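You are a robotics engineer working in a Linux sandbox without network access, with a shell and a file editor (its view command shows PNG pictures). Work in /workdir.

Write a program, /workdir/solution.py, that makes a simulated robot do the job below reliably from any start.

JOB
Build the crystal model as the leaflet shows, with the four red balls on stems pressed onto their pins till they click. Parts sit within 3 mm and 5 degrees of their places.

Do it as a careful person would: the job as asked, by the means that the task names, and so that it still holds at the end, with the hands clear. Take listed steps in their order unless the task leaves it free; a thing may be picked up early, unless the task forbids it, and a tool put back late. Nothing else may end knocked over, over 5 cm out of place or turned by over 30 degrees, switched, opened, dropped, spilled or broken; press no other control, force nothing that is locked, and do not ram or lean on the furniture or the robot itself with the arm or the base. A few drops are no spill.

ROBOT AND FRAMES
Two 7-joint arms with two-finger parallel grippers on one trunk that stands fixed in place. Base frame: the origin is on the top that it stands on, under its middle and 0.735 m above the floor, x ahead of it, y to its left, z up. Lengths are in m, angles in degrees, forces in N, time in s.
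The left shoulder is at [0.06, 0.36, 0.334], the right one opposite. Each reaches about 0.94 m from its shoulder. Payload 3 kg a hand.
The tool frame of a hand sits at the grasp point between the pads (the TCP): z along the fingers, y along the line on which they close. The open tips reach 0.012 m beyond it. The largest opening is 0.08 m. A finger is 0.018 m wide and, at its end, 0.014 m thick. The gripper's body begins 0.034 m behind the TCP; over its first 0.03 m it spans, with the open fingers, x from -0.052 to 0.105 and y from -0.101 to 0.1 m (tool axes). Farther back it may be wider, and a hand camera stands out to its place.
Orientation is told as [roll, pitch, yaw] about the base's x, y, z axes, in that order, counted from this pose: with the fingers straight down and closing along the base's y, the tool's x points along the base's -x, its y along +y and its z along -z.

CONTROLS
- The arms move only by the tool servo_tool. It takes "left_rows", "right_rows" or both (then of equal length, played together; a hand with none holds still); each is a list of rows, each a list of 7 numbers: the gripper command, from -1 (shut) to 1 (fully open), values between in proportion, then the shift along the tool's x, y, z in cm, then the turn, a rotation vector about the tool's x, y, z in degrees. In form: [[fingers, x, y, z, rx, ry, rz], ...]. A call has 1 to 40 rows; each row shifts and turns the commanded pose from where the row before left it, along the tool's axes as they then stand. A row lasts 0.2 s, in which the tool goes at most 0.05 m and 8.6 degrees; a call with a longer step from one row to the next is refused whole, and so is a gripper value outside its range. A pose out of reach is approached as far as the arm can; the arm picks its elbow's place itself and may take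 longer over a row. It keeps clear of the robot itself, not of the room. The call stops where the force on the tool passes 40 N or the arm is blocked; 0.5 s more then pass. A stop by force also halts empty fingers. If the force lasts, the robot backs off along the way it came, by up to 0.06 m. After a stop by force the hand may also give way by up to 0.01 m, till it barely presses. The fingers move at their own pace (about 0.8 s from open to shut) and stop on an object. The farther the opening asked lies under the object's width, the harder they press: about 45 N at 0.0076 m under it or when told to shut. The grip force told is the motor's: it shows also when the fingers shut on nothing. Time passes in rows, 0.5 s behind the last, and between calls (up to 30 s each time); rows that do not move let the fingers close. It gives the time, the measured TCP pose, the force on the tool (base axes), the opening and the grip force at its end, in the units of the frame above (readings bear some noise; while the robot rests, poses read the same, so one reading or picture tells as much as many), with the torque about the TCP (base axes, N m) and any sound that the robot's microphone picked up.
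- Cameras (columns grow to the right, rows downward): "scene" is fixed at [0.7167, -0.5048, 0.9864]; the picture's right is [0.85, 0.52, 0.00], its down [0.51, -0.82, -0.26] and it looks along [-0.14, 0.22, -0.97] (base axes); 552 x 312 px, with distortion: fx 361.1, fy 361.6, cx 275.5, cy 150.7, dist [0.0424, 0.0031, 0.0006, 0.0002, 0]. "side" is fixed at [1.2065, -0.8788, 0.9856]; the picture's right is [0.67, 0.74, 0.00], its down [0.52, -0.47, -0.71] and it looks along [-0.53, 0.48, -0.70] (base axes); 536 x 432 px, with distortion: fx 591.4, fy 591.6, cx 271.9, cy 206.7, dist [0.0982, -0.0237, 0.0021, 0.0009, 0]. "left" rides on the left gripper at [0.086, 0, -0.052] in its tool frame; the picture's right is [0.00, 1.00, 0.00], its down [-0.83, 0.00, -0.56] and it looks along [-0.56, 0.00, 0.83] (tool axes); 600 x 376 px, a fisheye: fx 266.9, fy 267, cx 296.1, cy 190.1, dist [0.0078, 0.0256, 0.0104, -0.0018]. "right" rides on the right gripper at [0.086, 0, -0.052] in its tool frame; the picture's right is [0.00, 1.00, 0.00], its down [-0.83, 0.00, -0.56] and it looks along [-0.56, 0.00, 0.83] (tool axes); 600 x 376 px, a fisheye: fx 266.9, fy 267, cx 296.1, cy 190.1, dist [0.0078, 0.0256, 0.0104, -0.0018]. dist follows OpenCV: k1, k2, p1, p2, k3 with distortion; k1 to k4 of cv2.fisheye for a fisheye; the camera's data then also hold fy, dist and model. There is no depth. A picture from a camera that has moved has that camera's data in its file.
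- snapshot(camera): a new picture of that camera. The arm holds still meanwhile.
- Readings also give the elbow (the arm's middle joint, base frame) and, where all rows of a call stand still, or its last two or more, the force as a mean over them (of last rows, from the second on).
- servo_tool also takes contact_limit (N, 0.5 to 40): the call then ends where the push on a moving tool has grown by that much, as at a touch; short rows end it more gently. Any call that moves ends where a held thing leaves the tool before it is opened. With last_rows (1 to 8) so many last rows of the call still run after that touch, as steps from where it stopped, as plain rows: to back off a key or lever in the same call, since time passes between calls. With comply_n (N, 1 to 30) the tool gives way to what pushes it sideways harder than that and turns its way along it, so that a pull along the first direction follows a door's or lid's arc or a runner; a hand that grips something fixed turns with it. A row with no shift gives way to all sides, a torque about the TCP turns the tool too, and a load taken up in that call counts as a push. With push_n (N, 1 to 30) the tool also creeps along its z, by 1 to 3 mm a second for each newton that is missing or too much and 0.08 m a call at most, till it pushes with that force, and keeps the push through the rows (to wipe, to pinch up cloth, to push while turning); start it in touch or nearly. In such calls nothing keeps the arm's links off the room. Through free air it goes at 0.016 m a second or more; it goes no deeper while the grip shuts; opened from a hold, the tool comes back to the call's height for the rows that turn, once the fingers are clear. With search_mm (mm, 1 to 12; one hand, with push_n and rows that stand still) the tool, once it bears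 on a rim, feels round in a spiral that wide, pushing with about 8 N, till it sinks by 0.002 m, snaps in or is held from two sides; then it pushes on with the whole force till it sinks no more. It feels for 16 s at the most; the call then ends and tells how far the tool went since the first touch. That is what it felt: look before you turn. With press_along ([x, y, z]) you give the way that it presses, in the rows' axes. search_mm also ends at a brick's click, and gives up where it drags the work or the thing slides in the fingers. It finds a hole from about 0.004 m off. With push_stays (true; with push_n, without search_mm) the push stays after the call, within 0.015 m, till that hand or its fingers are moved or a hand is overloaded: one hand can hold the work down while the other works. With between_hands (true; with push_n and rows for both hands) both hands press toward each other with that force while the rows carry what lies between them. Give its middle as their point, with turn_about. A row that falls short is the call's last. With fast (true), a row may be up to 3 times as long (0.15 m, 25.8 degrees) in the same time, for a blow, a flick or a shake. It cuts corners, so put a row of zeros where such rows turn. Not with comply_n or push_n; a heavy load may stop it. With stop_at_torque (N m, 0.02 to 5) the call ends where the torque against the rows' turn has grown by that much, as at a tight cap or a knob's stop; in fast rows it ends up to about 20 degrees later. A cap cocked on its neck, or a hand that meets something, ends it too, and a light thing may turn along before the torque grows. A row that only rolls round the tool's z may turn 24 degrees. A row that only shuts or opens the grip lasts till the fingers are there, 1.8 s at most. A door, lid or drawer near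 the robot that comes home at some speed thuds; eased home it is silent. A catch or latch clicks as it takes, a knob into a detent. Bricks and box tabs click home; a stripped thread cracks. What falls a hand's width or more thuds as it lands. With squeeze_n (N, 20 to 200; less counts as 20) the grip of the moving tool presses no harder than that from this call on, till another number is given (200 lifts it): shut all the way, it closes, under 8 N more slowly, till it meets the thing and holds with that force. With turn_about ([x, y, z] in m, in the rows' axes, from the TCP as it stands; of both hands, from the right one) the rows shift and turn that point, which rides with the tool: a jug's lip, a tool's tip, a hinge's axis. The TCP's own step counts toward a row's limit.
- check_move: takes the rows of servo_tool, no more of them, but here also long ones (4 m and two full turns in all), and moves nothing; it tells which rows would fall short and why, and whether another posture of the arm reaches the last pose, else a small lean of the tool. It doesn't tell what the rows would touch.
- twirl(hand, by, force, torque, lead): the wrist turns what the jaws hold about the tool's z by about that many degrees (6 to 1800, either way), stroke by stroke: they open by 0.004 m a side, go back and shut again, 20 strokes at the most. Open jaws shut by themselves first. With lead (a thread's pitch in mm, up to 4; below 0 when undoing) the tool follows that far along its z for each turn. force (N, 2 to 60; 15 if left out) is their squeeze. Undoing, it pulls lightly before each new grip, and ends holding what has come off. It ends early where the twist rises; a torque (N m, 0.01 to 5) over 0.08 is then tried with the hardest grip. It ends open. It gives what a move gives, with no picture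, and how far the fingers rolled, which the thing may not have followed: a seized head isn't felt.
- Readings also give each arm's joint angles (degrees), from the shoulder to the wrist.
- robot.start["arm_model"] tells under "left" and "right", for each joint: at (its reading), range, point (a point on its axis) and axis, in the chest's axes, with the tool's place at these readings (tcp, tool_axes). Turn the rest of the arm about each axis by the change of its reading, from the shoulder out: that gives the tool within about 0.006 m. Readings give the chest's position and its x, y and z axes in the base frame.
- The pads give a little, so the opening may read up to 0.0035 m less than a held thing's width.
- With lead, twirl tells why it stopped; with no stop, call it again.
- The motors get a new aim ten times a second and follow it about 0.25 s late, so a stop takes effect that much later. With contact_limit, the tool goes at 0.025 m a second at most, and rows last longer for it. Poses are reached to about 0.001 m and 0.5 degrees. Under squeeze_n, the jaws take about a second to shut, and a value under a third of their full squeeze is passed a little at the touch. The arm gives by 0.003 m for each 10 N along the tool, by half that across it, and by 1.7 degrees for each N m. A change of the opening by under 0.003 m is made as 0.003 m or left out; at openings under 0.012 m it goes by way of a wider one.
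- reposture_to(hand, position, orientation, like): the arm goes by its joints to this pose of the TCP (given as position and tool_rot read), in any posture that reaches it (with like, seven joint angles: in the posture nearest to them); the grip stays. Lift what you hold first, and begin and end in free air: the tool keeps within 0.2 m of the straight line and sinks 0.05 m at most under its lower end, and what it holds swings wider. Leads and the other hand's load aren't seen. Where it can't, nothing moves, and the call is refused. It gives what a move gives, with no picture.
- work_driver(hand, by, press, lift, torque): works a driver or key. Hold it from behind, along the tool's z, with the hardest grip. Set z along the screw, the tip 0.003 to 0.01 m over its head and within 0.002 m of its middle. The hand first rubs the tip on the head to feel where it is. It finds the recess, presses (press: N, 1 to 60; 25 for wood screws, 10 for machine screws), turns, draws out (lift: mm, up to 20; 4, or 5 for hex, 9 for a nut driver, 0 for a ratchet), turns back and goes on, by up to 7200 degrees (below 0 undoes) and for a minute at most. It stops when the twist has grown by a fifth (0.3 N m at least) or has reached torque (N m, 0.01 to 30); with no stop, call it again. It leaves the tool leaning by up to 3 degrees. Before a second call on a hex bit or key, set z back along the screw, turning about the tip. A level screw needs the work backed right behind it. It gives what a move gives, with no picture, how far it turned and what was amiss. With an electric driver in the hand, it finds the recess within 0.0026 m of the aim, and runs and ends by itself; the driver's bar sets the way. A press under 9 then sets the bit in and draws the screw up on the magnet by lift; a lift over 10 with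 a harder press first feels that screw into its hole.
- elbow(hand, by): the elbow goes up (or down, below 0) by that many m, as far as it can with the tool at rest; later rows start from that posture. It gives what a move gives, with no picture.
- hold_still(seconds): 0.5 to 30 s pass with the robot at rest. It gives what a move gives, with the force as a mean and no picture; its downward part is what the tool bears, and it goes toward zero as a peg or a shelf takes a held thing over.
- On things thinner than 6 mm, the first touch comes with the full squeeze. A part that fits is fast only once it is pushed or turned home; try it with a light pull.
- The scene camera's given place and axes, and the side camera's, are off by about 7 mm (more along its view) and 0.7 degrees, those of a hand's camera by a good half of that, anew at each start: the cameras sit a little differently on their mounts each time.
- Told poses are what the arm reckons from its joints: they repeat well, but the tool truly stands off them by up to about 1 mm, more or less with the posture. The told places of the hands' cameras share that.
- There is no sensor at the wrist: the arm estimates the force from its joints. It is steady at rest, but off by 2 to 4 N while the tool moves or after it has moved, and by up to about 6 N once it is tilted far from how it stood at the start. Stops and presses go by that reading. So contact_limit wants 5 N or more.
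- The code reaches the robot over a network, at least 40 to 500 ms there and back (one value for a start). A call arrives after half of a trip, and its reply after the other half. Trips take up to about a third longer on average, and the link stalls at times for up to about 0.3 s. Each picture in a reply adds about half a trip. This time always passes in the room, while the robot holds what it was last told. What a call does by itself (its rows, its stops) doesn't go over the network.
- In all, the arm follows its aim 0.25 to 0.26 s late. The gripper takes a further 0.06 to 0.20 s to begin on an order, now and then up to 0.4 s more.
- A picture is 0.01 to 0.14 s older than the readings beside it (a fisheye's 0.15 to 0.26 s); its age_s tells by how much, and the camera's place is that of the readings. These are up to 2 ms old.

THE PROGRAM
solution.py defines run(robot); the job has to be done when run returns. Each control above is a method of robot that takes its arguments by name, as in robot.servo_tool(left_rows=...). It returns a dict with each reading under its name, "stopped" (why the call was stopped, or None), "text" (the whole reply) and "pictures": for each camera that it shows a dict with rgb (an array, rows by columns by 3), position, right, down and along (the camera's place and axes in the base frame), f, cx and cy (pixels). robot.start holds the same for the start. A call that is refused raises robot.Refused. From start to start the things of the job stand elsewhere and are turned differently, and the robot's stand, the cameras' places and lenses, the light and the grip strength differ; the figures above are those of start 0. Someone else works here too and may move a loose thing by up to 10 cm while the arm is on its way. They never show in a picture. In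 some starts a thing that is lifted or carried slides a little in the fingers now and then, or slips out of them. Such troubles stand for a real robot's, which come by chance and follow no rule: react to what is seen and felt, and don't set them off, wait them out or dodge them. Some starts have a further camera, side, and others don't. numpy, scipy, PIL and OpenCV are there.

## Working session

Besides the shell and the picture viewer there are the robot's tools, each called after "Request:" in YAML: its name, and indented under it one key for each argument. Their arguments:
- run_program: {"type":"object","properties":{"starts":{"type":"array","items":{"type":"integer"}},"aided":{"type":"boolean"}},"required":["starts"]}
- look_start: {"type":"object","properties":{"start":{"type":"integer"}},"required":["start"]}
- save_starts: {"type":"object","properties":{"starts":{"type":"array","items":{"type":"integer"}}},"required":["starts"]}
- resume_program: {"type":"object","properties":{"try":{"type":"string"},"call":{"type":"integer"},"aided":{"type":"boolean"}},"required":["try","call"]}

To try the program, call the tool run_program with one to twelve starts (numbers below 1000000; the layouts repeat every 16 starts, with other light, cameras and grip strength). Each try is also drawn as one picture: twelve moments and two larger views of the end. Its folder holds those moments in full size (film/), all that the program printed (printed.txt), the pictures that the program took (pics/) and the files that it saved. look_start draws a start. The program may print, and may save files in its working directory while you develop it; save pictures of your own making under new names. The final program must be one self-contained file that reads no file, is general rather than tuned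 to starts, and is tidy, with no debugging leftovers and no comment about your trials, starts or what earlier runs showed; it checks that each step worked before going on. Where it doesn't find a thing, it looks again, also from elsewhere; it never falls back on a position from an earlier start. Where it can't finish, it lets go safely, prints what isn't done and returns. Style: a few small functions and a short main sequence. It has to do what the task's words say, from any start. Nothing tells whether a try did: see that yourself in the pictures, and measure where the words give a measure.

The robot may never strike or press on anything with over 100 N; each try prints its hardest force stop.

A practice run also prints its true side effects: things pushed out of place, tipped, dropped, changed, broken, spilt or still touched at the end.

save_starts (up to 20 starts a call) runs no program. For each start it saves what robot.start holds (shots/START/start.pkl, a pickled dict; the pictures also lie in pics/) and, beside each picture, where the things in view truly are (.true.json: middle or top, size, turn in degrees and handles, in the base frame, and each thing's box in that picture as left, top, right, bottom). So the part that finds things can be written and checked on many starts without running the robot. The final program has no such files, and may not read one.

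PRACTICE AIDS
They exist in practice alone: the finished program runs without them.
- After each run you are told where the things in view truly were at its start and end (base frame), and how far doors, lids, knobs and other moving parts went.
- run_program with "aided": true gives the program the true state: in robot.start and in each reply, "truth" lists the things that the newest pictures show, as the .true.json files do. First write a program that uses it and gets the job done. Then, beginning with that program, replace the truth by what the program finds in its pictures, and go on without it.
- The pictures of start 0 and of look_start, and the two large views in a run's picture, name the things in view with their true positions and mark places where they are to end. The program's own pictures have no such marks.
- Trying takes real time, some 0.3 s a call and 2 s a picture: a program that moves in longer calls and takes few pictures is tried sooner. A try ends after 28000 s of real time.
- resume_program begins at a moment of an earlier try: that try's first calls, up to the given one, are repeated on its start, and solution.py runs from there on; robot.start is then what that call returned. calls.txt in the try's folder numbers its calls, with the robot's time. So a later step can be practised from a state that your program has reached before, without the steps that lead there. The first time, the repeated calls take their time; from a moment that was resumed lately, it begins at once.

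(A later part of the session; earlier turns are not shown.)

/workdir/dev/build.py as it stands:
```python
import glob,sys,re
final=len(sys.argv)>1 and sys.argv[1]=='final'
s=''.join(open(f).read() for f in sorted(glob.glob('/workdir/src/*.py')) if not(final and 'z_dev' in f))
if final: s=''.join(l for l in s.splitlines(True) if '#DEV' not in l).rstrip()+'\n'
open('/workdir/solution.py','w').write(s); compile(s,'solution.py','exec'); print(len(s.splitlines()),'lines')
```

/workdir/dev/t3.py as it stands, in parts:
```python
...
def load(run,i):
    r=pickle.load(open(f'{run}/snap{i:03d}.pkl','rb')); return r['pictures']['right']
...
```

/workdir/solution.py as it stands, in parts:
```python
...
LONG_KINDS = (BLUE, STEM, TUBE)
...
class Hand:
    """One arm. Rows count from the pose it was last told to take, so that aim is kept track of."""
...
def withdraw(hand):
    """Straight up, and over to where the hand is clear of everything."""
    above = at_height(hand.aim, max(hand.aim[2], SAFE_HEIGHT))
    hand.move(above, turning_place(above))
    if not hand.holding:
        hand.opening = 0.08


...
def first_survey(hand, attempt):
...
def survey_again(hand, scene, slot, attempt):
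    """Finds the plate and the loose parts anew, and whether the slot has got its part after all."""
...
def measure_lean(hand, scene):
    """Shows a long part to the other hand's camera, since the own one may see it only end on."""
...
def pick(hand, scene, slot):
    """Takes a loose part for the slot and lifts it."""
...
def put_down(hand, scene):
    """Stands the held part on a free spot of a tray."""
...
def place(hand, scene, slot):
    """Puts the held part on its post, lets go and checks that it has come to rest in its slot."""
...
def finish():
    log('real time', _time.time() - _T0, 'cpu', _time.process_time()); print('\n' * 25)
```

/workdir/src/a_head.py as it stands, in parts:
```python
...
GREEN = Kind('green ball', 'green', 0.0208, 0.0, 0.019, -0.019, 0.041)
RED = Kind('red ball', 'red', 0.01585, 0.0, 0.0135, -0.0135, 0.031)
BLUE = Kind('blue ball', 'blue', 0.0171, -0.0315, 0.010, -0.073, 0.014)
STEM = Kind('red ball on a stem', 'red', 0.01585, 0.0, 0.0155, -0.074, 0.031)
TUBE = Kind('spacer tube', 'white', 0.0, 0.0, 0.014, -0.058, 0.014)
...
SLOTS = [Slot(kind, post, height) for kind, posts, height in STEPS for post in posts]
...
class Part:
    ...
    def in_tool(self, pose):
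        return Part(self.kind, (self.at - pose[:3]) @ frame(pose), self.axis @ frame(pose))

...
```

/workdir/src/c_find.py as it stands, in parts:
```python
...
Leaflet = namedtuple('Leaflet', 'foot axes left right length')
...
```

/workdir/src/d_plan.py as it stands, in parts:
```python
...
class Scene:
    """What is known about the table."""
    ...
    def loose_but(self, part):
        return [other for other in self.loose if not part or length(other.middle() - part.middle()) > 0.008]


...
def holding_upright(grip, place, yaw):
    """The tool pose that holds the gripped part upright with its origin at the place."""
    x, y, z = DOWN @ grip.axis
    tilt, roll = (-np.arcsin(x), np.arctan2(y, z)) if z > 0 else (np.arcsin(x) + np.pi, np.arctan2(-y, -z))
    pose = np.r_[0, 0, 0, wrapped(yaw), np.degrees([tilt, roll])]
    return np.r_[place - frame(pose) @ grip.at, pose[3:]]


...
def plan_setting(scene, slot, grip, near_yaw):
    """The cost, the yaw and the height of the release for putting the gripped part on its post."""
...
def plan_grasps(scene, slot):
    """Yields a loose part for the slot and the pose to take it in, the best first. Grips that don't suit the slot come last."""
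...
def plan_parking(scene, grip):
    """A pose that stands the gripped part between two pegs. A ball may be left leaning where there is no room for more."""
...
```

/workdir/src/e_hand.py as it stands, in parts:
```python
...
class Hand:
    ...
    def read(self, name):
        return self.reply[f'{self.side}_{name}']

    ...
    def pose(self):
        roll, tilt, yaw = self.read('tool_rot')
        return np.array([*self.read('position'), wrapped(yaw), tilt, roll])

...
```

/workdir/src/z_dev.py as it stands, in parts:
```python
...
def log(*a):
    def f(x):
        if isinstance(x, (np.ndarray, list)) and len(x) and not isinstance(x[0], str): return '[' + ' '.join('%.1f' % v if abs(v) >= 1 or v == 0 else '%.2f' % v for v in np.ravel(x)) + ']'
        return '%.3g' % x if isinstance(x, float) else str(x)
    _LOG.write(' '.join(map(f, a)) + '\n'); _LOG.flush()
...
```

```bash
cd /workdir && cat > dev/t11.py <<'E'
exec(open('/workdir/dev/lib.py').read())
K={k.name:k for k in(GREEN,RED,BLUE,STEM,TUBE)}
for s in sys.argv[1:]:
    print('=====',s)
    P,L,pp,p0=pickle.load(open(f'fallen{s}.pkl','rb'))
    sc=Scene(P,Leaflet(*L),[Part(K[n],a,x) for n,a,x in pp],np.array([(*a[:2],0.016) for n,a in p0]))
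    for slot in SLOTS:
        t=time.time()
        try: part,pose=next(plan_grasps(sc,slot))
        except StopIteration: print('NONE',slot); sc.built.append(slot); continue
        sc.loose=sc.loose_but(part); g=part.in_tool(pose)
        c,yaw,rel=plan_setting(sc,slot,g,pose[3])
        if part.axis[2]<1 or not np.isfinite(c): log('      set',c,yaw,rel*1000,'tilt',holding_upright(g,np.zeros(3),0)[4:],'t',time.time()-t)
        if not np.isfinite(c):
            try: plan_parking(sc,g)
            except Setback as e: print(e)
        sc.built.append(slot)
E
for s in 40 41 42 43; do python3 dev/t11.py $s > tmp/t11_$s.log 2>&1 & done; wait; cat tmp/t11_4?.log | grep -B1 -E "set |NONE|parking|=====|Error|no room" | grep -v "^--" | cut -c1-200; nproc
```

```text
  try: part,pose=next(plan_grasps(sc,slot))
===== 40
  plan green ball [767.4 -314.2 27.9] [126.7 -7.4 0.0] short 0 cost 7.77 room 9.54 [0.58 -0.78 0.22]
      set 1.95 -15 62 tilt [70.0 -0.00] t 14.3
NONE Slot(kind=Kind(name='blue ball', colour='blue', radius=0.0171, centre=-0.0315, top=0.01, foot=-0.073, width=0.014), post=Post(x=0.0, y=0.0, tip=0.1645), height=0.1275)
  plan red ball on a stem [213.8 -164.8 82.0] [21.8 50.0 0.0] short 0 cost 10.3 room 15.8 
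NONE Slot(kind=Kind(name='red ball on a stem', colour='red', radius=0.01585, centre=0.0, top=0.0155, foot=-0.074, width=0.031), post=Post(x=0.0, y=-0.055, tip=0.034), height=0.096)
  plan spacer tube [364.6 -231.1 66.0] [44.5 -0.00 0.00] short 0 cost 3.26 room 29.8 [0.00 -0.00 1.00]
      set 1.57 60 147 tilt [-0.00 0.00] t 2.21
  plan spacer tube [267.8 -240.3 66.0] [46.1 20.0 0.00] short 0 cost 6.17 room 13.1 [0.00 -0.00 1.00]
      set 1.57 60 147 tilt [20.0 0.00] t 2.75
  plan spacer tube [219.2 -245.0 66.0] [35.9 30.0 0.00] short 0 cost 7.86 room 10.9 [0.00 -0.00 1.00]
      set 1.85 45 152 tilt [30.0 0.00] t 3.97
NONE Slot(kind=Kind(name='spacer tube', colour='white', radius=0.0, centre=0.0, top=0.014, foot=-0.058, width=0.014), post=Post(x=0.055, y=-0.055, tip=0.17), height=0.118)
  plan red ball [714.3 -207.7 23.6] [30.5 23.4 0.00] short 2.73 cost 52.8 room 6.15 [-0.86 -0.51 0.06]
      set inf 0 0 tilt [110.0 0.00] t 1.21
  ! parking 36.5 [736.6 -246.0 23.8] [39.5 30.8 0.00] [-0.76 -0.62 0.19]
  plan green ball [699.6 -273.9 28.4] [-63.5 21.9 0.0] short 0 cost 8.69 room 8.09 [-0.30 0.61 0.73]
      set 2.17 0.016 151 tilt [65.0 0.00] t 5.79
  try: part,pose=next(plan_grasps(sc,slot))
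===== 41
  plan green ball [860.5 -314.5 27.0] [123.3 10.0 -0.00] short 0 cost 7.8 room 8.45 
NONE Slot(kind=Kind(name='blue ball', colour='blue', radius=0.0171, centre=-0.0315, top=0.01, foot=-0.073, width=0.014), post=Post(x=0.0, y=0.0, tip=0.1645), height=0.1275)
  plan red ball on a stem [210.9 -190.2 82.0] [33.4 50.0 0.00] short 0 cost 10.5 room 28.2 
NONE Slot(kind=Kind(name='red ball on a stem', colour='red', radius=0.01585, centre=0.0, top=0.0155, foot=-0.074, width=0.031), post=Post(x=0.0, y=-0.055, tip=0.034), height=0.096)
  plan spacer tube [221.1 -282.3 66.0] [18.8 35.0 0.00] short 0 cost 8.27 room 12.3 [0.00 0.00 1.00]
      set 1.61 45 142 tilt [35.0 0.00] t 4.29
  plan spacer tube [176.4 -262.5 66.0] [42.1 42.0 0.00] short 0 cost 8.96 room 11.5 [0.00 -0.00 1.00]
      set 1.28 60 137 tilt [42.0 0.00] t 3.32
NONE Slot(kind=Kind(name='spacer tube', colour='white', radius=0.0, centre=0.0, top=0.014, foot=-0.058, width=0.014), post=Post(x=-0.055, y=-0.055, tip=0.17), height=0.118)
NONE Slot(kind=Kind(name='spacer tube', colour='white', radius=0.0, centre=0.0, top=0.014, foot=-0.058, width=0.014), post=Post(x=0.055, y=-0.055, tip=0.17), height=0.118)
  plan green ball [701.4 -315.8 28.2] [-30.2 17.2 0.0] short 0 cost 6.01 room 8.77 [-0.59 0.34 0.73]
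      set 0.541 30 151 tilt [60.0 -0.00] t 1.34
  try: part,pose=next(plan_grasps(sc,slot))
===== 42
  plan green ball [846.7 -365.5 27.0] [-0.40 0.0 0.0] short 0 cost 6.2 room 10 
NONE Slot(kind=Kind(name='blue ball', colour='blue', radius=0.0171, centre=-0.0315, top=0.01, foot=-0.073, width=0.014), post=Post(x=0.0, y=0.0, tip=0.1645), height=0.1275)
  plan red ball on a stem [264.3 -229.0 82.0] [32.7 20.0 0.00] short 0 cost 44.6 room 10.7 
      set inf 0 0 tilt [20.0 0.00] t 17.3
  ! parking 7.12 [735.4 -297.8 82.0] [-84.7 20.0 0.00] [0.00 0.00 1.00]
  plan red ball on a stem [206.7 -202.1 82.0] [47.1 50.0 -0.00] short 0 cost 10.6 room 24.7 
NONE Slot(kind=Kind(name='red ball on a stem', colour='red', radius=0.01585, centre=0.0, top=0.0155, foot=-0.074, width=0.031), post=Post(x=0.0, y=-0.055, tip=0.034), height=0.096)
  plan spacer tube [215.7 -294.1 66.0] [20.1 39.0 0.00] short 0 cost 8.77 room 13 [0.00 -0.00 1.00]
      set 1.61 45.2 142 tilt [39.0 0.00] t 3.25
  plan spacer tube [171.2 -273.4 66.0] [51.6 50.0 0.00] short 0 cost 9.39 room 16.7 [0.00 -0.00 1.00]
      set 0.814 45.2 118 tilt [50.0 0.00] t 2.56
NONE Slot(kind=Kind(name='spacer tube', colour='white', radius=0.0, centre=0.0, top=0.014, foot=-0.058, width=0.014), post=Post(x=-0.055, y=-0.055, tip=0.17), height=0.118)
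NONE Slot(kind=Kind(name='spacer tube', colour='white', radius=0.0, centre=0.0, top=0.014, foot=-0.058, width=0.014), post=Post(x=0.055, y=-0.055, tip=0.17), height=0.118)
  plan green ball [799.5 -338.4 28.1] [9.2 -9.7 0.00] short 0 cost 9.17 room 8.96 [-0.99 -0.16 0.00]
      set 1.89 -89.8 151 tilt [80.0 0.00] t 1.38
  plan green ball [711.0 -258.8 27.7] [87.2 -17.7 14.1] short 5.46 cost 19 room 3.51 [0.13 -0.89 0.44]
      set 0.11 60.2 151 tilt [45.0 0.00] t 1.99
  try: part,pose=next(plan_grasps(sc,slot))
===== 43
  plan green ball [705.1 -319.4 27.7] [-27.7 7.6 0.0] short 0 cost 7.6 room 7.77 [-0.60 0.31 0.74]
      set 2.24 0.0332 92 tilt [50.0 0.00] t 15.7
NONE Slot(kind=Kind(name='blue ball', colour='blue', radius=0.0171, centre=-0.0315, top=0.01, foot=-0.073, width=0.014), post=Post(x=0.0, y=0.0, tip=0.1645), height=0.1275)
  plan red ball on a stem [229.7 -200.7 82.0] [43.2 20.0 0.0] short 0 cost 45.3 room 7.99 
      set inf 0 0 tilt [20.0 0.00] t 13.3
  ! parking 5.43 [705.2 -219.5 82.0] [-47.7 20.0 0.00] [-0.00 0.00 1.00]
  plan red ball on a stem [171.3 -225.2 82.0] [50.4 50.0 -0.00] short 0 cost 11 room 29.8 
NONE Slot(kind=Kind(name='red ball on a stem', colour='red', radius=0.01585, centre=0.0, top=0.0155, foot=-0.074, width=0.031), post=Post(x=0.0, y=-0.055, tip=0.034), height=0.096)
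  plan spacer tube [368.9 -227.8 66.0] [45.6 -0.00 0.00] short 0 cost 3.21 room 32.4 [0.00 -0.00 1.00]
      set 1.57 60 147 tilt [-0.00 0.00] t 2.81
  plan spacer tube [245.1 -282.5 66.0] [5.4 30.0 -0.00] short 0 cost 7.86 room 8.49 [0.00 0.00 1.00]
      set 1.58 60 142 tilt [30.0 -0.00] t 4.57
  plan spacer tube [199.7 -300.6 66.0] [31.2 42.0 0.00] short 0 cost 10 room 10.5 [0.00 -0.00 1.00]
      set 2.35 90 157 tilt [42.0 0.00] t 3.84
  plan spacer tube [326.6 -217.9 15.1] [108.9 11.8 0.00] short 8.19 cost 27.9 room 4.35 [0.32 -0.95 0.03]
      set 2.31 -45 118 tilt [100.0 -0.00] t 0.995
NONE Slot(kind=Kind(name='red ball', colour='red', radius=0.01585, centre=0.0, top=0.0135, foot=-0.0135, width=0.031), post=Post(x=0.0, y=0.0, tip=0.1645), height=0.151)
2
```

```bash
cd /workdir && cat > dev/park_test.py <<'E'


def run(robot):
    hand = Hand(robot, 'right', helper=Hand(robot, 'left'))
    scene = first_survey(hand, 0)
    import pickle; pickle.dump((scene.plate, tuple(scene.leaflet), [(p.kind.name, p.at) for p in scene.loose]), open('scene.pkl', 'wb'))
    for n, k in enumerate((1, 6, 10, 5)):
        slot = SLOTS[k]
        log('==', k, slot.kind.name, 't', hand.reply['t'])
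        try:
            pick(hand, scene, slot)
            if slot.kind in LONG_KINDS:
                measure_lean(hand, scene)
            if k == 1:
                place(hand, scene, slot)
            else:
                put_down(hand, scene)
                survey_again(hand, scene, SLOTS[0], n)
        except Setback as e:
            print(e); log('  ! setback', str(e))
    withdraw(hand)
    robot.snapshot(camera='scene'); finish()
E
python3 dev/build.py && cat dev/park_test.py >> solution.py
```

```text
1262 lines
```

Request:
run_program:
  starts: [44,45]

```text
start 44: the program ran to its end; ended at 407 s after 180 calls; force stops 0; side effects: none; picture: runs/013_start44/film.png
truly, at the start (base frame, m): strontium ball middle [0.717, -0.313, 0.027], turned -20.0 degrees; spacer tube middle [0.193, -0.278, 0.044], turned -26.0 degrees; strontium ball middle [0.742, -0.246, 0.027], turned -20.0 degrees; strontium ball middle [0.785, -0.338, 0.027], turned -20.0 degrees; spacer tube middle [0.237, -0.3, 0.044], turned -26.0 degrees; strontium ball middle [0.809, -0.27, 0.027], turned -20.0 degrees; strontium ball middle [0.852, -0.363, 0.027], turned -20.0 degrees; spacer tube middle [0.325, -0.342, 0.044], turned -26.0 degrees; strontium ball middle [0.877, -0.295, 0.027], turned -20.0 degrees; strontium ball middle [0.92, -0.387, 0.027], turned -20.0 degrees; spacer tube middle [0.37, -0.363, 0.044], turned -26.0 degrees; strontium ball middle [0.945, -0.319, 0.027], turned -20.0 degrees; oxygen ball middle [0.766, -0.178, 0.022], turned -20.0 degrees; oxygen ball middle [0.834, -0.203, 0.022], turned -20.0 degrees; titanium ball middle [0.281, -0.321, 0.049], turned -26.0 degrees; oxygen stem middle [0.23, -0.207, 0.053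], turned 64.0 degrees
truly, at the end (base frame, m): strontium ball middle [0.495, -0.184, 0.041], turned 2.0 degrees; spacer tube middle [0.193, -0.278, 0.044], turned -26.0 degrees; strontium ball middle [0.742, -0.246, 0.027], turned -20.0 degrees; strontium ball middle [0.785, -0.338, 0.027], turned -20.0 degrees; spacer tube middle [0.237, -0.3, 0.044], turned -26.0 degrees; strontium ball middle [0.809, -0.27, 0.027], turned -20.0 degrees; strontium ball middle [0.852, -0.363, 0.027], turned -20.0 degrees; spacer tube middle [0.325, -0.342, 0.044], turned -26.0 degrees; strontium ball middle [0.877, -0.295, 0.027], turned -20.0 degrees; strontium ball middle [0.92, -0.387, 0.027], turned -20.0 degrees; spacer tube middle [0.731, -0.28, 0.044], turned 143.0 degrees; strontium ball middle [0.945, -0.319, 0.027], turned -20.0 degrees; oxygen ball middle [0.766, -0.178, 0.022], turned -20.0 degrees; oxygen ball middle [0.834, -0.203, 0.022], turned -20.0 degrees; titanium ball middle [0.386, -0.325, 0.049], turned -105.0 degrees; oxygen stem middle [0.23, -0.207, 0.053], turned 64.0 degrees
solution.py:1032: UserWarning: Gimbal lock detected. Setting third angle to zero since it is not possible to uniquely determine all angles.
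  for part, pose in itertools.islice(plan_grasps(scene, slot), 12):

start 45: the program ran to its end; ended at 372 s after 153 calls; force stops 0; side effects: none; picture: runs/013_start45/film.png
truly, at the start (base frame, m): strontium ball middle [0.691, -0.382, 0.027], turned 2.0 degrees; spacer tube middle [0.211, -0.268, 0.044], turned -2.0 degrees; strontium ball middle [0.688, -0.31, 0.027], turned 2.0 degrees; strontium ball middle [0.762, -0.38, 0.027], turned 2.0 degrees; spacer tube middle [0.26, -0.27, 0.044], turned -2.0 degrees; strontium ball middle [0.76, -0.308, 0.027], turned 2.0 degrees; strontium ball middle [0.834, -0.377, 0.027], turned 2.0 degrees; spacer tube middle [0.358, -0.273, 0.044], turned -2.0 degrees; strontium ball middle [0.832, -0.305, 0.027], turned 2.0 degrees; strontium ball middle [0.906, -0.374, 0.027], turned 2.0 degrees; spacer tube middle [0.407, -0.274, 0.044], turned -2.0 degrees; strontium ball middle [0.904, -0.302, 0.027], turned 2.0 degrees; oxygen ball middle [0.685, -0.238, 0.022], turned 2.0 degrees; oxygen ball middle [0.757, -0.236, 0.022], turned 2.0 degrees; titanium ball middle [0.309, -0.271, 0.049], turned -2.0 degrees; oxygen stem middle [0.217, -0.188, 0.053], turned 88.0 degrees
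truly, at the end (base frame, m): strontium ball middle [0.691, -0.382, 0.027], turned 2.0 degrees; spacer tube middle [0.211, -0.268, 0.044], turned -2.0 degrees; strontium ball middle [0.494, -0.185, 0.041], turned 29.0 degrees; strontium ball middle [0.762, -0.38, 0.027], turned 2.0 degrees; spacer tube middle [0.26, -0.27, 0.044], turned -2.0 degrees; strontium ball middle [0.76, -0.308, 0.027], turned 2.0 degrees; strontium ball middle [0.834, -0.377, 0.027], turned 2.0 degrees; spacer tube middle [0.376, -0.233, 0.044], turned 3.0 degrees; strontium ball middle [0.832, -0.305, 0.027], turned 2.0 degrees; strontium ball middle [0.906, -0.374, 0.027], turned 2.0 degrees; spacer tube middle [0.407, -0.275, 0.044], turned -2.0 degrees; strontium ball middle [0.904, -0.302, 0.027], turned 2.0 degrees; oxygen ball middle [0.685, -0.238, 0.022], turned 2.0 degrees; oxygen ball middle [0.757, -0.236, 0.022], turned 2.0 degrees; titanium ball middle [0.723, -0.274, 0.049], turned -119.0 degrees; oxygen stem middle [0.216, -0.188, 0.053], turned 88.0 degrees
solution.py:1032: UserWarning: Gimbal lock detected. Setting third angle to zero since it is not possible to uniquely determine all angles.
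  for part, pose in itertools.islice(plan_grasps(scene, slot), 12):
something is in the way of putting the spacer tube down
```

```bash
cd /workdir && for s in 44 45; do grep -v -E "^ +(green|red|blue) ball|^   tube|^     red|^ +#" runs/013_start$s/log.txt | cut -c1-230; done; ls runs/013_start44
```

```text
calib 103 14 [2.8 -0.23 0.14] [-0.61 -0.27 0.05] 0.348
plate [549.6 -239.2] 0.0379 0.819
leaflet 430 [0.62 -0.10 0.0] [-0.02 -0.87 0.49] -0.181 0.209 0.283
== 1 green ball t 32.8
  plan green ball [717.0 -312.6 27.0] [34.1 0.0 0.0] short 0 cost 4.85 room 10 
    elbow [39.5 14.4] [6.0 2.3] 2.2
    drift [4.6 2.9]
    hover [-0.60 -0.16 0.00] share 0.719 q [8.4 37.9 -4.6 102.0 4.4 39.9 -32.9]
    shut [0.31 0.07 0.10] [-2.9 0.70 1.2]
    grip [0.58 0.79 -0.10] axis [-0.03 -0.15 0.00] share 0.781 gap 39.7
  setting 3.28 60 0.147
    grip [0.21 0.81 0.15] axis [0.11 0.15 -0.00] share 0.825 gap 39.7
    plate [-0.26 -0.11] -0.05 share 0.925
    miss [-1.7 -1.3 -8.0] [0.14 -0.20 -0.22]
    move [495.2 -184.5 148.2] [60.0 -0.10 -0.02] miss [1.0 -0.31 39.1] [-0.14 0.20 0.22] stopped in row 4 (right hand): the force on the tool changed None [-3.4 0.0 0.20] [16.9 0.30 5.0 142.3 0.10 37.6 -38.1]
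    down to 187 of 147 [-3.4 0.0 0.20]
  setting 3.18 60 0.147
    grip [0.03 1.0 -0.30] axis [-0.07 0.11 0.00] share 0.714 gap 39.7
    plate [-0.11 0.05] 0.00865 share 0.907
    miss [0.34 -0.39 -7.5] [0.09 -0.21 0.21]
    down to 148 of 147 [-0.60 1.9 0.90]
    move [495.0 -184.5 147.7] [59.9 -0.35 -0.19] miss [-0.12 0.20 -0.05] [-0.04 -0.15 -0.11] None thud [-0.50 2.0 1.2] [16.8 5.3 5.1 143.8 -0.70 30.4 -37.4]
    filled 0.797
== 6 red ball on a stem t 94.7
  plan red ball on a stem [401.0 -289.1 82.0] [26.7 0.0 0.0] short 0 cost 4.4 room 14 
    drift [3.0 0.95]
    hover [0.04 -0.07 0.02] share 0.937 q [9.1 -11.1 3.0 165.5 1.2 25.9 -16.1]
    shut [-0.07 0.00 -0.12] [-1.5 -0.70 1.4]
    grip [0.03 0.49 -0.16] axis [0.31 -0.15 0.00] share 0.831 gap 29.2
  ! side [-1.1 -0.81 -0.16] axis [-0.31 0.23 -0.00] share 0.681
  ! parking 7.69 [787.4 -223.5 81.8] [-79.4 0.13 0.01] [-0.00 0.00 1.00]
    elbow [4.8 1.6] [1.1 0.45] 1
plate [549.6 -239.2] 0.0606 0.829
    filled 0.231
  ! survey 1 18 False
== 10 spacer tube t 174
  plan spacer tube [369.5 -362.5 66.0] [-11.9 0.00 -0.00] short 0 cost 3.96 room 8.49 [0.00 0.00 1.00]
    elbow [71.5 43.2] [32.2 13.8] 2
    drift [33.5 15.1]
  plan spacer tube [369.5 -362.5 66.0] [108.1 -0.00 0.00] short 0 cost 3.97 room 8.49 [0.00 0.00 1.00]
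    elbow [8.8 3.5] [1.1 0.57] 1.2
    drift [1.9 1.1]
    hover [-0.53 -1.1 -0.00] share 0.75 q [1.0 -13.7 -1.9 172.4 -1.5 21.3 -107.5]
    shut [0.55 0.56 0.51] [-1.1 -0.60 1.9]
    grip [-0.36 0.44 1.1] axis [0.16 -0.67 0.00] share 0.75 gap 13.6
  ! side [-2.2 0.72 -0.31] axis [1.6 2.9 0.03] share 0.759
  ! parking 6.42 [728.9 -278.4 67.1] [-83.1 -2.2 1.8] [0.00 -0.00 1.00]
    move [728.9 -278.4 66.1] [-83.1 -2.2 1.8] miss [0.32 0.00 0.42] [0.08 0.26 -0.01] stopped in row 8 (right hand): the force on the tool changed None [-1.5 0.10 1.8] [-1.4 42.3 9.5 98.5 -13.2 38.5 98.8]
    elbow [11.1 2.5] [1.8 0.09] 1.3
plate [549.6 -239.1] 0.0384 0.826
    filled 0.234
  ! survey 1 18 False
== 5 blue ball t 286
  plan blue ball [280.8 -320.2 81.0] [-4.8 30.0 0.0] short 0 cost 7.7 room 12.2 
    elbow [82.6 40.5] [37.2 2.1] 4.5
    drift [37.0 9.9]
    hover [-0.03 -0.12 -0.00] share 0.893 q [39.3 -19.9 -37.0 167.3 -6.7 58.6 16.9]
    shut [0.32 -0.28 0.07] [-2.4 -0.50 1.1]
    grip [-0.15 0.44 0.60] axis [0.09 -0.23 0.05] share 0.627 gap 13.3
  ! side [-0.62 -0.77 -0.65] axis [0.67 -0.01 0.39] share 0.703
  ! parking 7.79 [384.8 -326.0 81.6] [-84.0 30.3 0.93] [-0.00 0.00 1.00]
    move [384.8 -326.0 80.6] [-84.0 30.3 0.93] miss [0.03 0.71 0.31] [0.09 0.06 -0.03] stopped in row 8 (right hand): the force on the tool changed None [-0.70 2.7 0.50] [44.8 4.9 -45.4 160.2 63.6 38.3 24.9]
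    elbow [31.7 13.5] [2.4 1.5] 1.8
plate [549.6 -239.2] 0.0345 0.846
    filled 0.245
  ! survey 1 18 False
real time 613 cpu 84.9
calib 98 14 [2.1 -0.55 -5.4] [-0.07 0.04 0.28] 0.557
plate [550.5 -240.2] 0.0625 0.816
leaflet 361 [0.50 -0.11 0.0] [-0.01 -0.87 0.50] -0.201 0.19 0.285
== 1 green ball t 35
  plan green ball [688.6 -310.8 27.0] [34.5 0.0 0.0] short 0 cost 4.6 room 9.54 
    elbow [115.8 26.3] [0.40 0.16] 4.5
    drift [0.40 0.77]
    hover [0.04 0.71 0.01] share 0.844 q [4.2 34.0 0.40 108.9 -0.90 37.3 -29.2]
    shut [-0.17 -0.31 -0.41] [-0.40 -0.30 -2.1]
    grip [0.57 -0.12 -0.73] axis [0.14 -0.21 0.00] share 0.781 gap 39.8
  setting 3.28 60.1 0.147
    grip [0.68 -0.27 -0.74] axis [0.18 0.05 0.00] share 0.797 gap 39.8
    plate [-0.04 0.47] -0.0465 share 0.877
    miss [0.18 2.2 -8.3] [-0.14 -0.04 0.12]
    down to 149 of 147 [-0.20 -0.10 -1.6]
    move [495.6 -184.1 147.6] [60.1 0.13 0.41] miss [0.06 -0.07 0.37] [0.02 -0.03 0.19] None thud [-0.10 0.0 -1.2] [10.9 5.7 10.8 143.0 -1.3 31.8 -37.4]
    filled 0.828
== 6 red ball on a stem t 92.9
  plan red ball on a stem [407.3 -194.7 82.0] [40.5 0.0 0.0] short 0 cost 4.01 room 21.3 
    elbow [14.1 4.4] [0.40 0.21] 1.3
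    drift [0.70 0.04]
    hover [-0.09 0.46 0.01] share 0.81 q [24.8 -5.5 0.70 159.2 0.10 26.3 -15.0]
    shut [0.30 -0.19 0.19] [-0.10 -0.10 0.0]
    grip [0.58 0.07 -0.10] axis [-0.11 -0.22 0.00] share 0.831 gap 30
  ! side [1.5 1.7 -1.1] axis [-0.82 0.46 -0.00] share 0.697
  ! parking 4.06 [407.9 -234.2 81.9] [79.8 -0.24 -0.93] [0.00 0.00 1.00]
    move [407.9 -234.2 80.9] [79.8 -0.24 -0.93] miss [0.08 0.12 1.2] [0.20 -0.06 0.13] stopped in row 8 (right hand): the force on the tool changed None [-0.10 -1.2 -1.7] [26.7 4.9 -6.2 161.6 1.8 12.8 -61.3]
    elbow [5.5 2.7] [0.30 0.19] 1.1
plate [550.7 -240.3] 0.0861 0.817
    filled 0.229
  ! survey 1 18 False
== 10 spacer tube t 181
  plan spacer tube [359.4 -273.4 66.0] [-20.0 0.00 -0.00] short 2.73 cost 6.16 room 7.86 [0.00 0.00 1.00]
    elbow [72.2 44.4] [34.8 14.9] 2
    drift [36.5 16.8]
  plan spacer tube [359.4 -273.4 66.0] [160.0 -0.00 0.00] short 2.73 cost 6.26 room 7.86 [0.00 0.00 1.00]
    drift [1.7 0.97]
    hover [0.10 -0.16 -0.00] share 0.781 q [14.8 -14.2 1.7 172.2 1.4 22.1 -144.8]
    shut [0.25 0.22 3.1] [-1.8 -0.10 -0.90]
    grip [0.04 0.24 4.1] axis [-0.07 0.02 0.00] share 0.312 gap 13.3
  ! side [0.10 1.4 -2.9] axis [-1.4 -2.7 -0.00] share 0.557
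  ! parking 4.99 [375.9 -233.7 70.1] [171.8 2.4 -1.2] [0.00 -0.00 1.00]
    move [375.9 -233.7 69.1] [171.8 2.4 -1.2] miss [0.49 0.66 12.9] [-0.16 -0.19 -0.01] stopped in row 5 (right hand): the force on the tool changed None [-0.90 0.30 0.0] [16.4 1.8 5.1 167.6 -1.5 8.1 -148.6]
  ! setback something is in the way of putting the spacer tube down
== 5 blue ball t 267
  plan blue ball [310.1 -271.7 81.0] [34.4 20.0 0.00] short 0 cost 5.73 room 9.9 
    elbow [35.5 5.9] [4.2 1.6] 1.9
    drift [2.6 0.03]
    hover [-0.96 0.17 -0.00] share 0.805 q [19.4 -16.2 2.6 167.2 -4.9 48.5 -9.0]
    shut [0.18 -0.34 -0.14] [-1.3 0.10 -1.2]
    grip [0.23 0.02 0.37] axis [-0.10 -0.64 -0.04] share 0.648 gap 13.7
  ! side [1.5 2.0 0.43] axis [-0.13 0.34 -0.05] share 0.775
  ! parking 6.06 [723.2 -273.8 81.3] [-82.6 20.3 -0.26] [-0.00 0.00 1.00]
    elbow [8.2 2.8] [1.1 1.00] 1.2
plate [550.6 -240.4] 0.0225 0.828
    filled 0.221
  ! survey 1 18 False
real time 534 cpu 69.1
calls.txt
film
film.png
log.txt
o001.jpg
o002.jpg
o003.jpg
o004.jpg
o005.jpg
o006.jpg
o007.jpg
o008.jpg
o009.jpg
o010.jpg
o011.jpg
o012.jpg
o013.jpg
o014.jpg
o015.jpg
o016.jpg
pics
printed.txt
scene.pkl
side008.pkl
side012.pkl
side016.pkl
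solution.py
```

```bash
cd /workdir && python3 - <<'E'
import cv2,numpy as np,glob
fs=[f'runs/013_start44/o{n:03d}.jpg' for n in (7,8,11,12,15,16)]+[f'runs/013_start45/o{n:03d}.jpg' for n in (6,7,10,11,14,15)]
ims=[cv2.imread(f)[240:620,440:760] for f in fs]
cv2.imwrite('tmp/m.png',np.vstack([np.hstack(ims[:6]),np.hstack(ims[6:])]))
E
grep -n "" runs/013_start45/calls.txt | sed -n 95,112p; ls runs/013_start45/film
```

```text
95:95 223.0 s servo_tool
96:96 225.1 s servo_tool
97:97 226.5 s servo_tool
98:98 226.8 s snapshot
99:99 235.8 s servo_tool
100:100 239.0 s servo_tool
101:101 243.3 s servo_tool
102:102 243.6 s snapshot
103:103 246.2 s servo_tool
104:104 246.5 s snapshot
105:105 249.5 s servo_tool
106:106 262.1 s servo_tool
107:107 265.3 s servo_tool
108:108 267.0 s servo_tool
109:109 274.0 s servo_tool
110:110 275.9 s reposture_to
111:111 276.2 s check_move
112:112 278.4 s servo_tool
00_0s.png
01_18s.png
02_35s.png
03_76s.png
04_97s.png
05_119s.png
06_150s.png
07_176s.png
08_227s.png
09_276s.png
10_337s.png
11_372s.png
```

View /workdir/tmp/m.png

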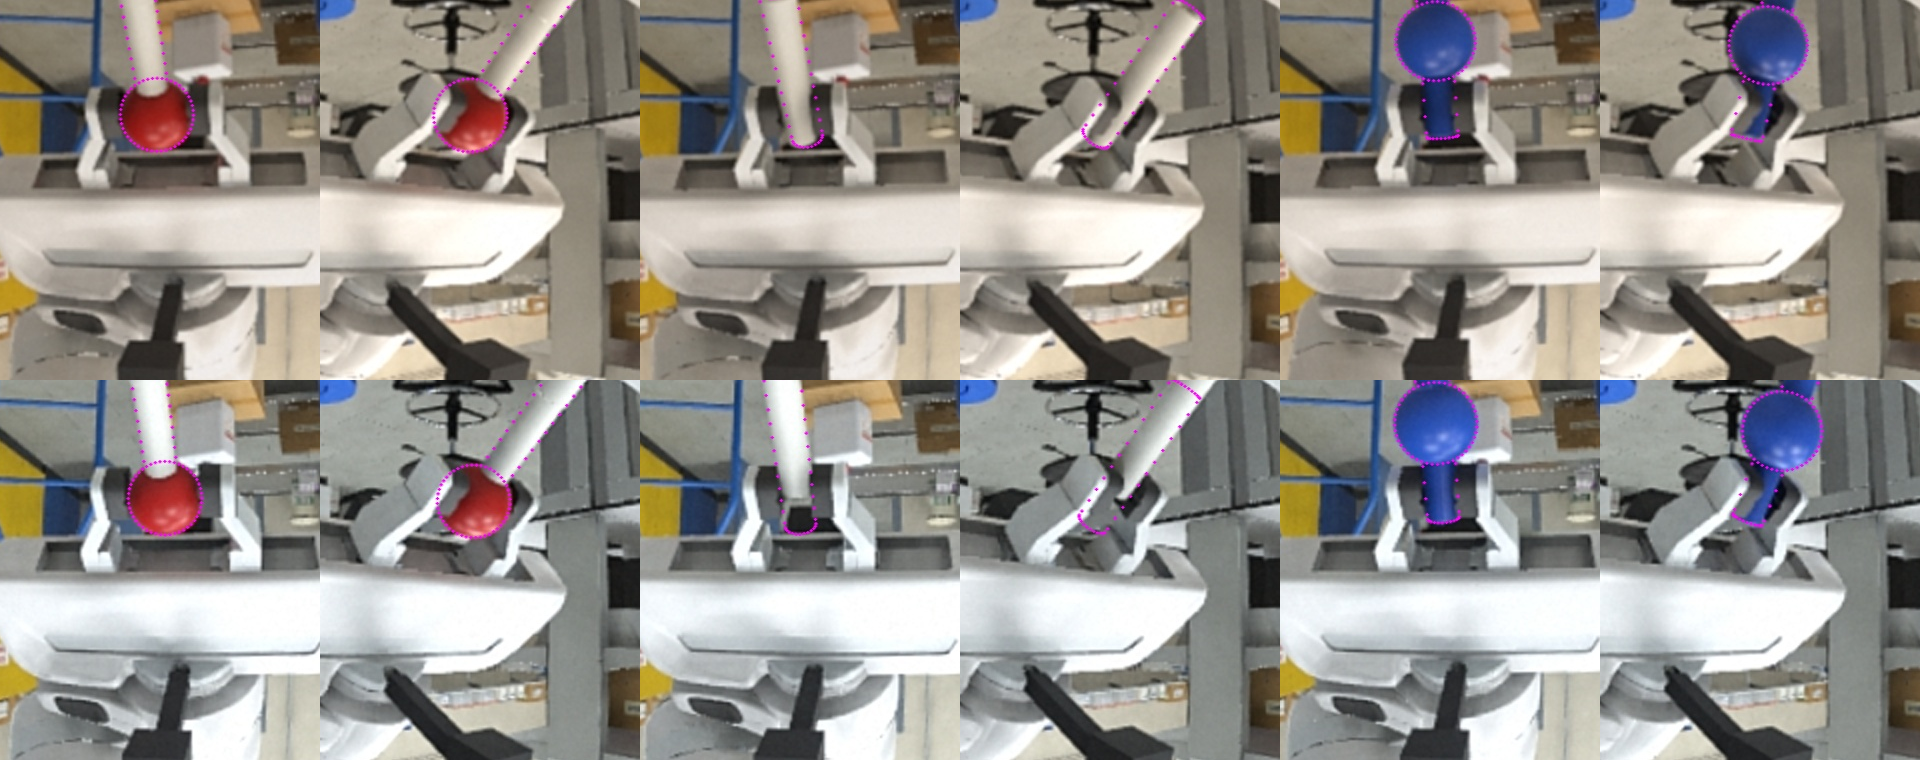

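View /workdir/runs/013_start45/o012.jpg

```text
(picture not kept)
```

```bash
cd /workdir && python3 - <<'E'
import cv2,numpy as np,glob
fs=['runs/013_start45/o008.jpg','runs/013_start45/o009.jpg','runs/013_start44/o010.jpg']
ims=[cv2.imread(f)[200:752,400:800] for f in fs]
cv2.imwrite('tmp/m.png',np.hstack(ims))
E
python3 - <<'E'
import glob,re,numpy as np
for d in sorted(glob.glob('/workdir/runs/01[013]_start*')):
    kind='';out={}
    for l in open(d+'/log.txt'):
        if l.startswith('=='): kind=' '.join(l.split()[2:5])[:11]; n=l.split()[1]
        if l.split()[0]=='grip':
            f=[float(x) for x in re.findall(r'-?\d+\.?\d*(?:e-?\d+)?',l)]
            out.setdefault(kind,[]).append((f[6],n))
    print(d[-11:],{k:(min(v),round(float(np.median([x[0] for x in v])),2)) for k,v in out.items()})
E
```

```text
/010_start0 {'red ball Po': ((0.672, '14'), 0.77), 'green ball ': ((0.656, '15'), 0.77), 'blue ball P': ((0.538, '5'), 0.57), 'red ball on': ((0.643, '8'), 0.8), 'spacer tube': ((0.609, '10'), 0.72)}
010_start15 {'red ball Po': ((0.672, '0'), 0.79), 'green ball ': ((0.75, '4'), 0.85), 'blue ball P': ((0.598, '5'), 0.61), 'red ball on': ((0.786, '6'), 0.84)}
/010_start5 {'red ball Po': ((0.672, '14'), 0.78), 'green ball ': ((0.703, '1'), 0.8), 'blue ball P': ((0.568, '5'), 0.59), 'red ball on': ((0.69, '6'), 0.85), 'spacer tube': ((0.641, '10'), 0.72)}
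/010_start7 {'red ball Po': ((0.766, '0'), 0.81), 'green ball ': ((0.75, '16'), 0.82), 'blue ball P': ((0.593, '5'), 0.61), 'red ball on': ((0.774, '6'), 0.92), 'spacer tube': ((0.625, '13'), 0.73)}
011_start16 {'red ball Po': ((0.719, '0'), 0.78), 'green ball ': ((0.688, '17'), 0.78), 'blue ball P': ((0.576, '5'), 0.6), 'red ball on': ((0.786, '8'), 0.87), 'spacer tube': ((0.625, '10'), 0.71)}
011_start17 {'red ball Po': ((0.672, '0'), 0.77), 'green ball ': ((0.656, '17'), 0.79), 'blue ball P': ((0.557, '5'), 0.56), 'red ball on': ((0.783, '7'), 0.87), 'spacer tube': ((0.484, '13'), 0.69)}
011_start18 {'red ball Po': ((0.703, '14'), 0.76), 'green ball ': ((0.526, '18'), 0.8), 'blue ball P': ((0.506, '5'), 0.56), 'red ball on': ((0.714, '6'), 0.83), 'spacer tube': ((0.328, '13'), 0.65)}
011_start19 {'red ball Po': ((0.672, '0'), 0.75), 'green ball ': ((0.656, '17'), 0.78), 'blue ball P': ((0.605, '5'), 0.62), 'red ball on': ((0.759, '7'), 0.85), 'spacer tube': ((0.656, '11'), 0.7)}
011_start20 {'red ball Po': ((0.734, '0'), 0.8), 'green ball ': ((0.516, '18'), 0.7), 'blue ball P': ((0.626, '5'), 0.64), 'red ball on': ((0.667, '9'), 0.75), 'spacer tube': ((0.484, '10'), 0.7)}
011_start21 {'red ball Po': ((0.75, '0'), 0.75), 'green ball ': ((0.672, '17'), 0.8), 'blue ball P': ((0.518, '5'), 0.56), 'red ball on': ((0.762, '6'), 0.83), 'spacer tube': ((0.5, '13'), 0.62)}
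011_start22 {'red ball Po': ((0.719, '0'), 0.77), 'green ball ': ((0.705, '3'), 0.82), 'blue ball P': ((0.56, '5'), 0.58), 'red ball on': ((0.747, '7'), 0.88)}
011_start23 {'red ball Po': ((0.703, '14'), 0.77), 'green ball ': ((0.678, '18'), 0.86), 'blue ball P': ((0.552, '5'), 0.59), 'red ball on': ((0.716, '6'), 0.87), 'spacer tube': ((0.422, '13'), 0.74)}
011_start30 {'red ball Po': ((0.719, '0'), 0.75), 'green ball ': ((0.641, '17'), 0.74), 'blue ball P': ((0.612, '5'), 0.64), 'red ball on': ((0.738, '8'), 0.79), 'spacer tube': ((0.641, '10'), 0.72)}
011_start31 {'red ball Po': ((0.734, '0'), 0.76), 'green ball ': ((0.594, '16'), 0.77), 'blue ball P': ((0.565, '5'), 0.58), 'red ball on': ((0.711, '6'), 0.82), 'spacer tube': ((0.312, '11'), 0.65)}
013_start44 {'green ball ': ((0.714, '1'), 0.78), 'red ball on': ((0.831, '6'), 0.83), 'spacer tube': ((0.75, '10'), 0.75), 'blue ball t': ((0.627, '5'), 0.63)}
013_start45 {'green ball ': ((0.781, '1'), 0.79), 'red ball on': ((0.831, '6'), 0.83), 'spacer tube': ((0.312, '10'), 0.31), 'blue ball t': ((0.648, '5'), 0.65)}
```

View /workdir/tmp/m.png

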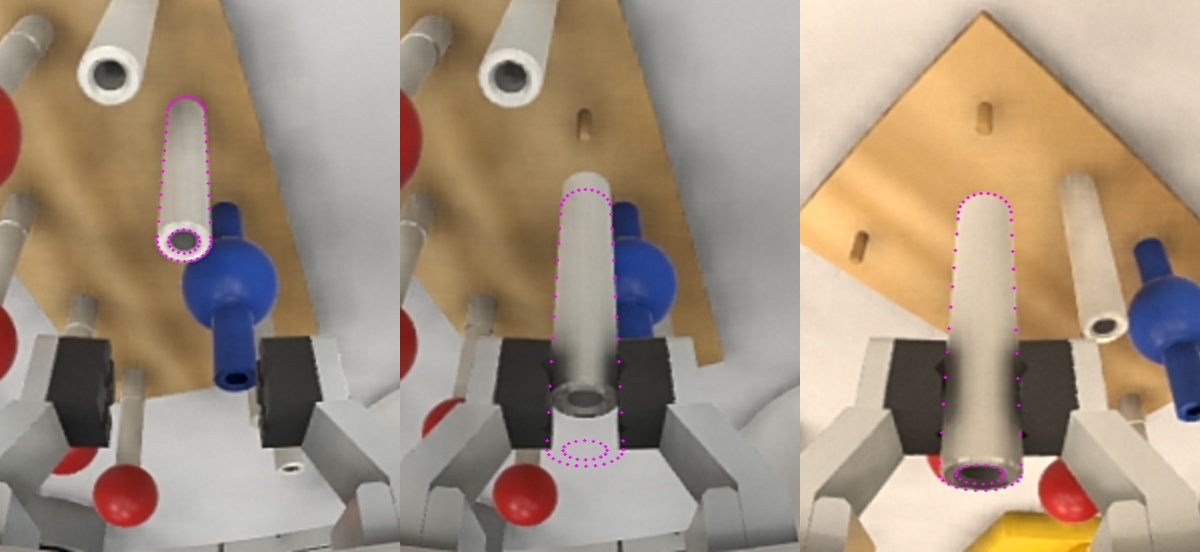

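```bash
cd /workdir && cat > dev/lowgrip.py <<'E'
import glob,re,sys,numpy as np,cv2
ims=[]
for d in sorted(glob.glob(f'/workdir/runs/{sys.argv[1]}_start*')):
    L=open(d+'/log.txt').read().splitlines(); seen=set()
    for i,l in enumerate(L):
        if l.startswith('=='): kind=' '.join(l.split()[2:5])[:11]; n=l.split()[1]
        if l.split()[0]=='grip':
            f=[float(x) for x in re.findall(r'-?\d+\.?\d*(?:e-?\d+)?',l)]
            if f[6]<(0.5 if 'blue' in kind else 0.56) and n not in seen:
                seen.add(n); k=int(L[i+1].split()[0][1:]); im=cv2.imread(f'{d}/o{k:03d}.jpg')[300:752,450:750].copy()
                cv2.putText(im,f'{d.split("start")[-1]} s{n} #{k} {f[6]}',(5,20),0,0.6,(0,0,0),2); ims.append(im)
while len(ims)%6: ims.append(ims[0]*0)
cv2.imwrite('/workdir/tmp/m.png',np.vstack([np.hstack(ims[i:i+6]) for i in range(0,len(ims),6)]))
E
python3 dev/lowgrip.py 011
```

```text
(no output)
```

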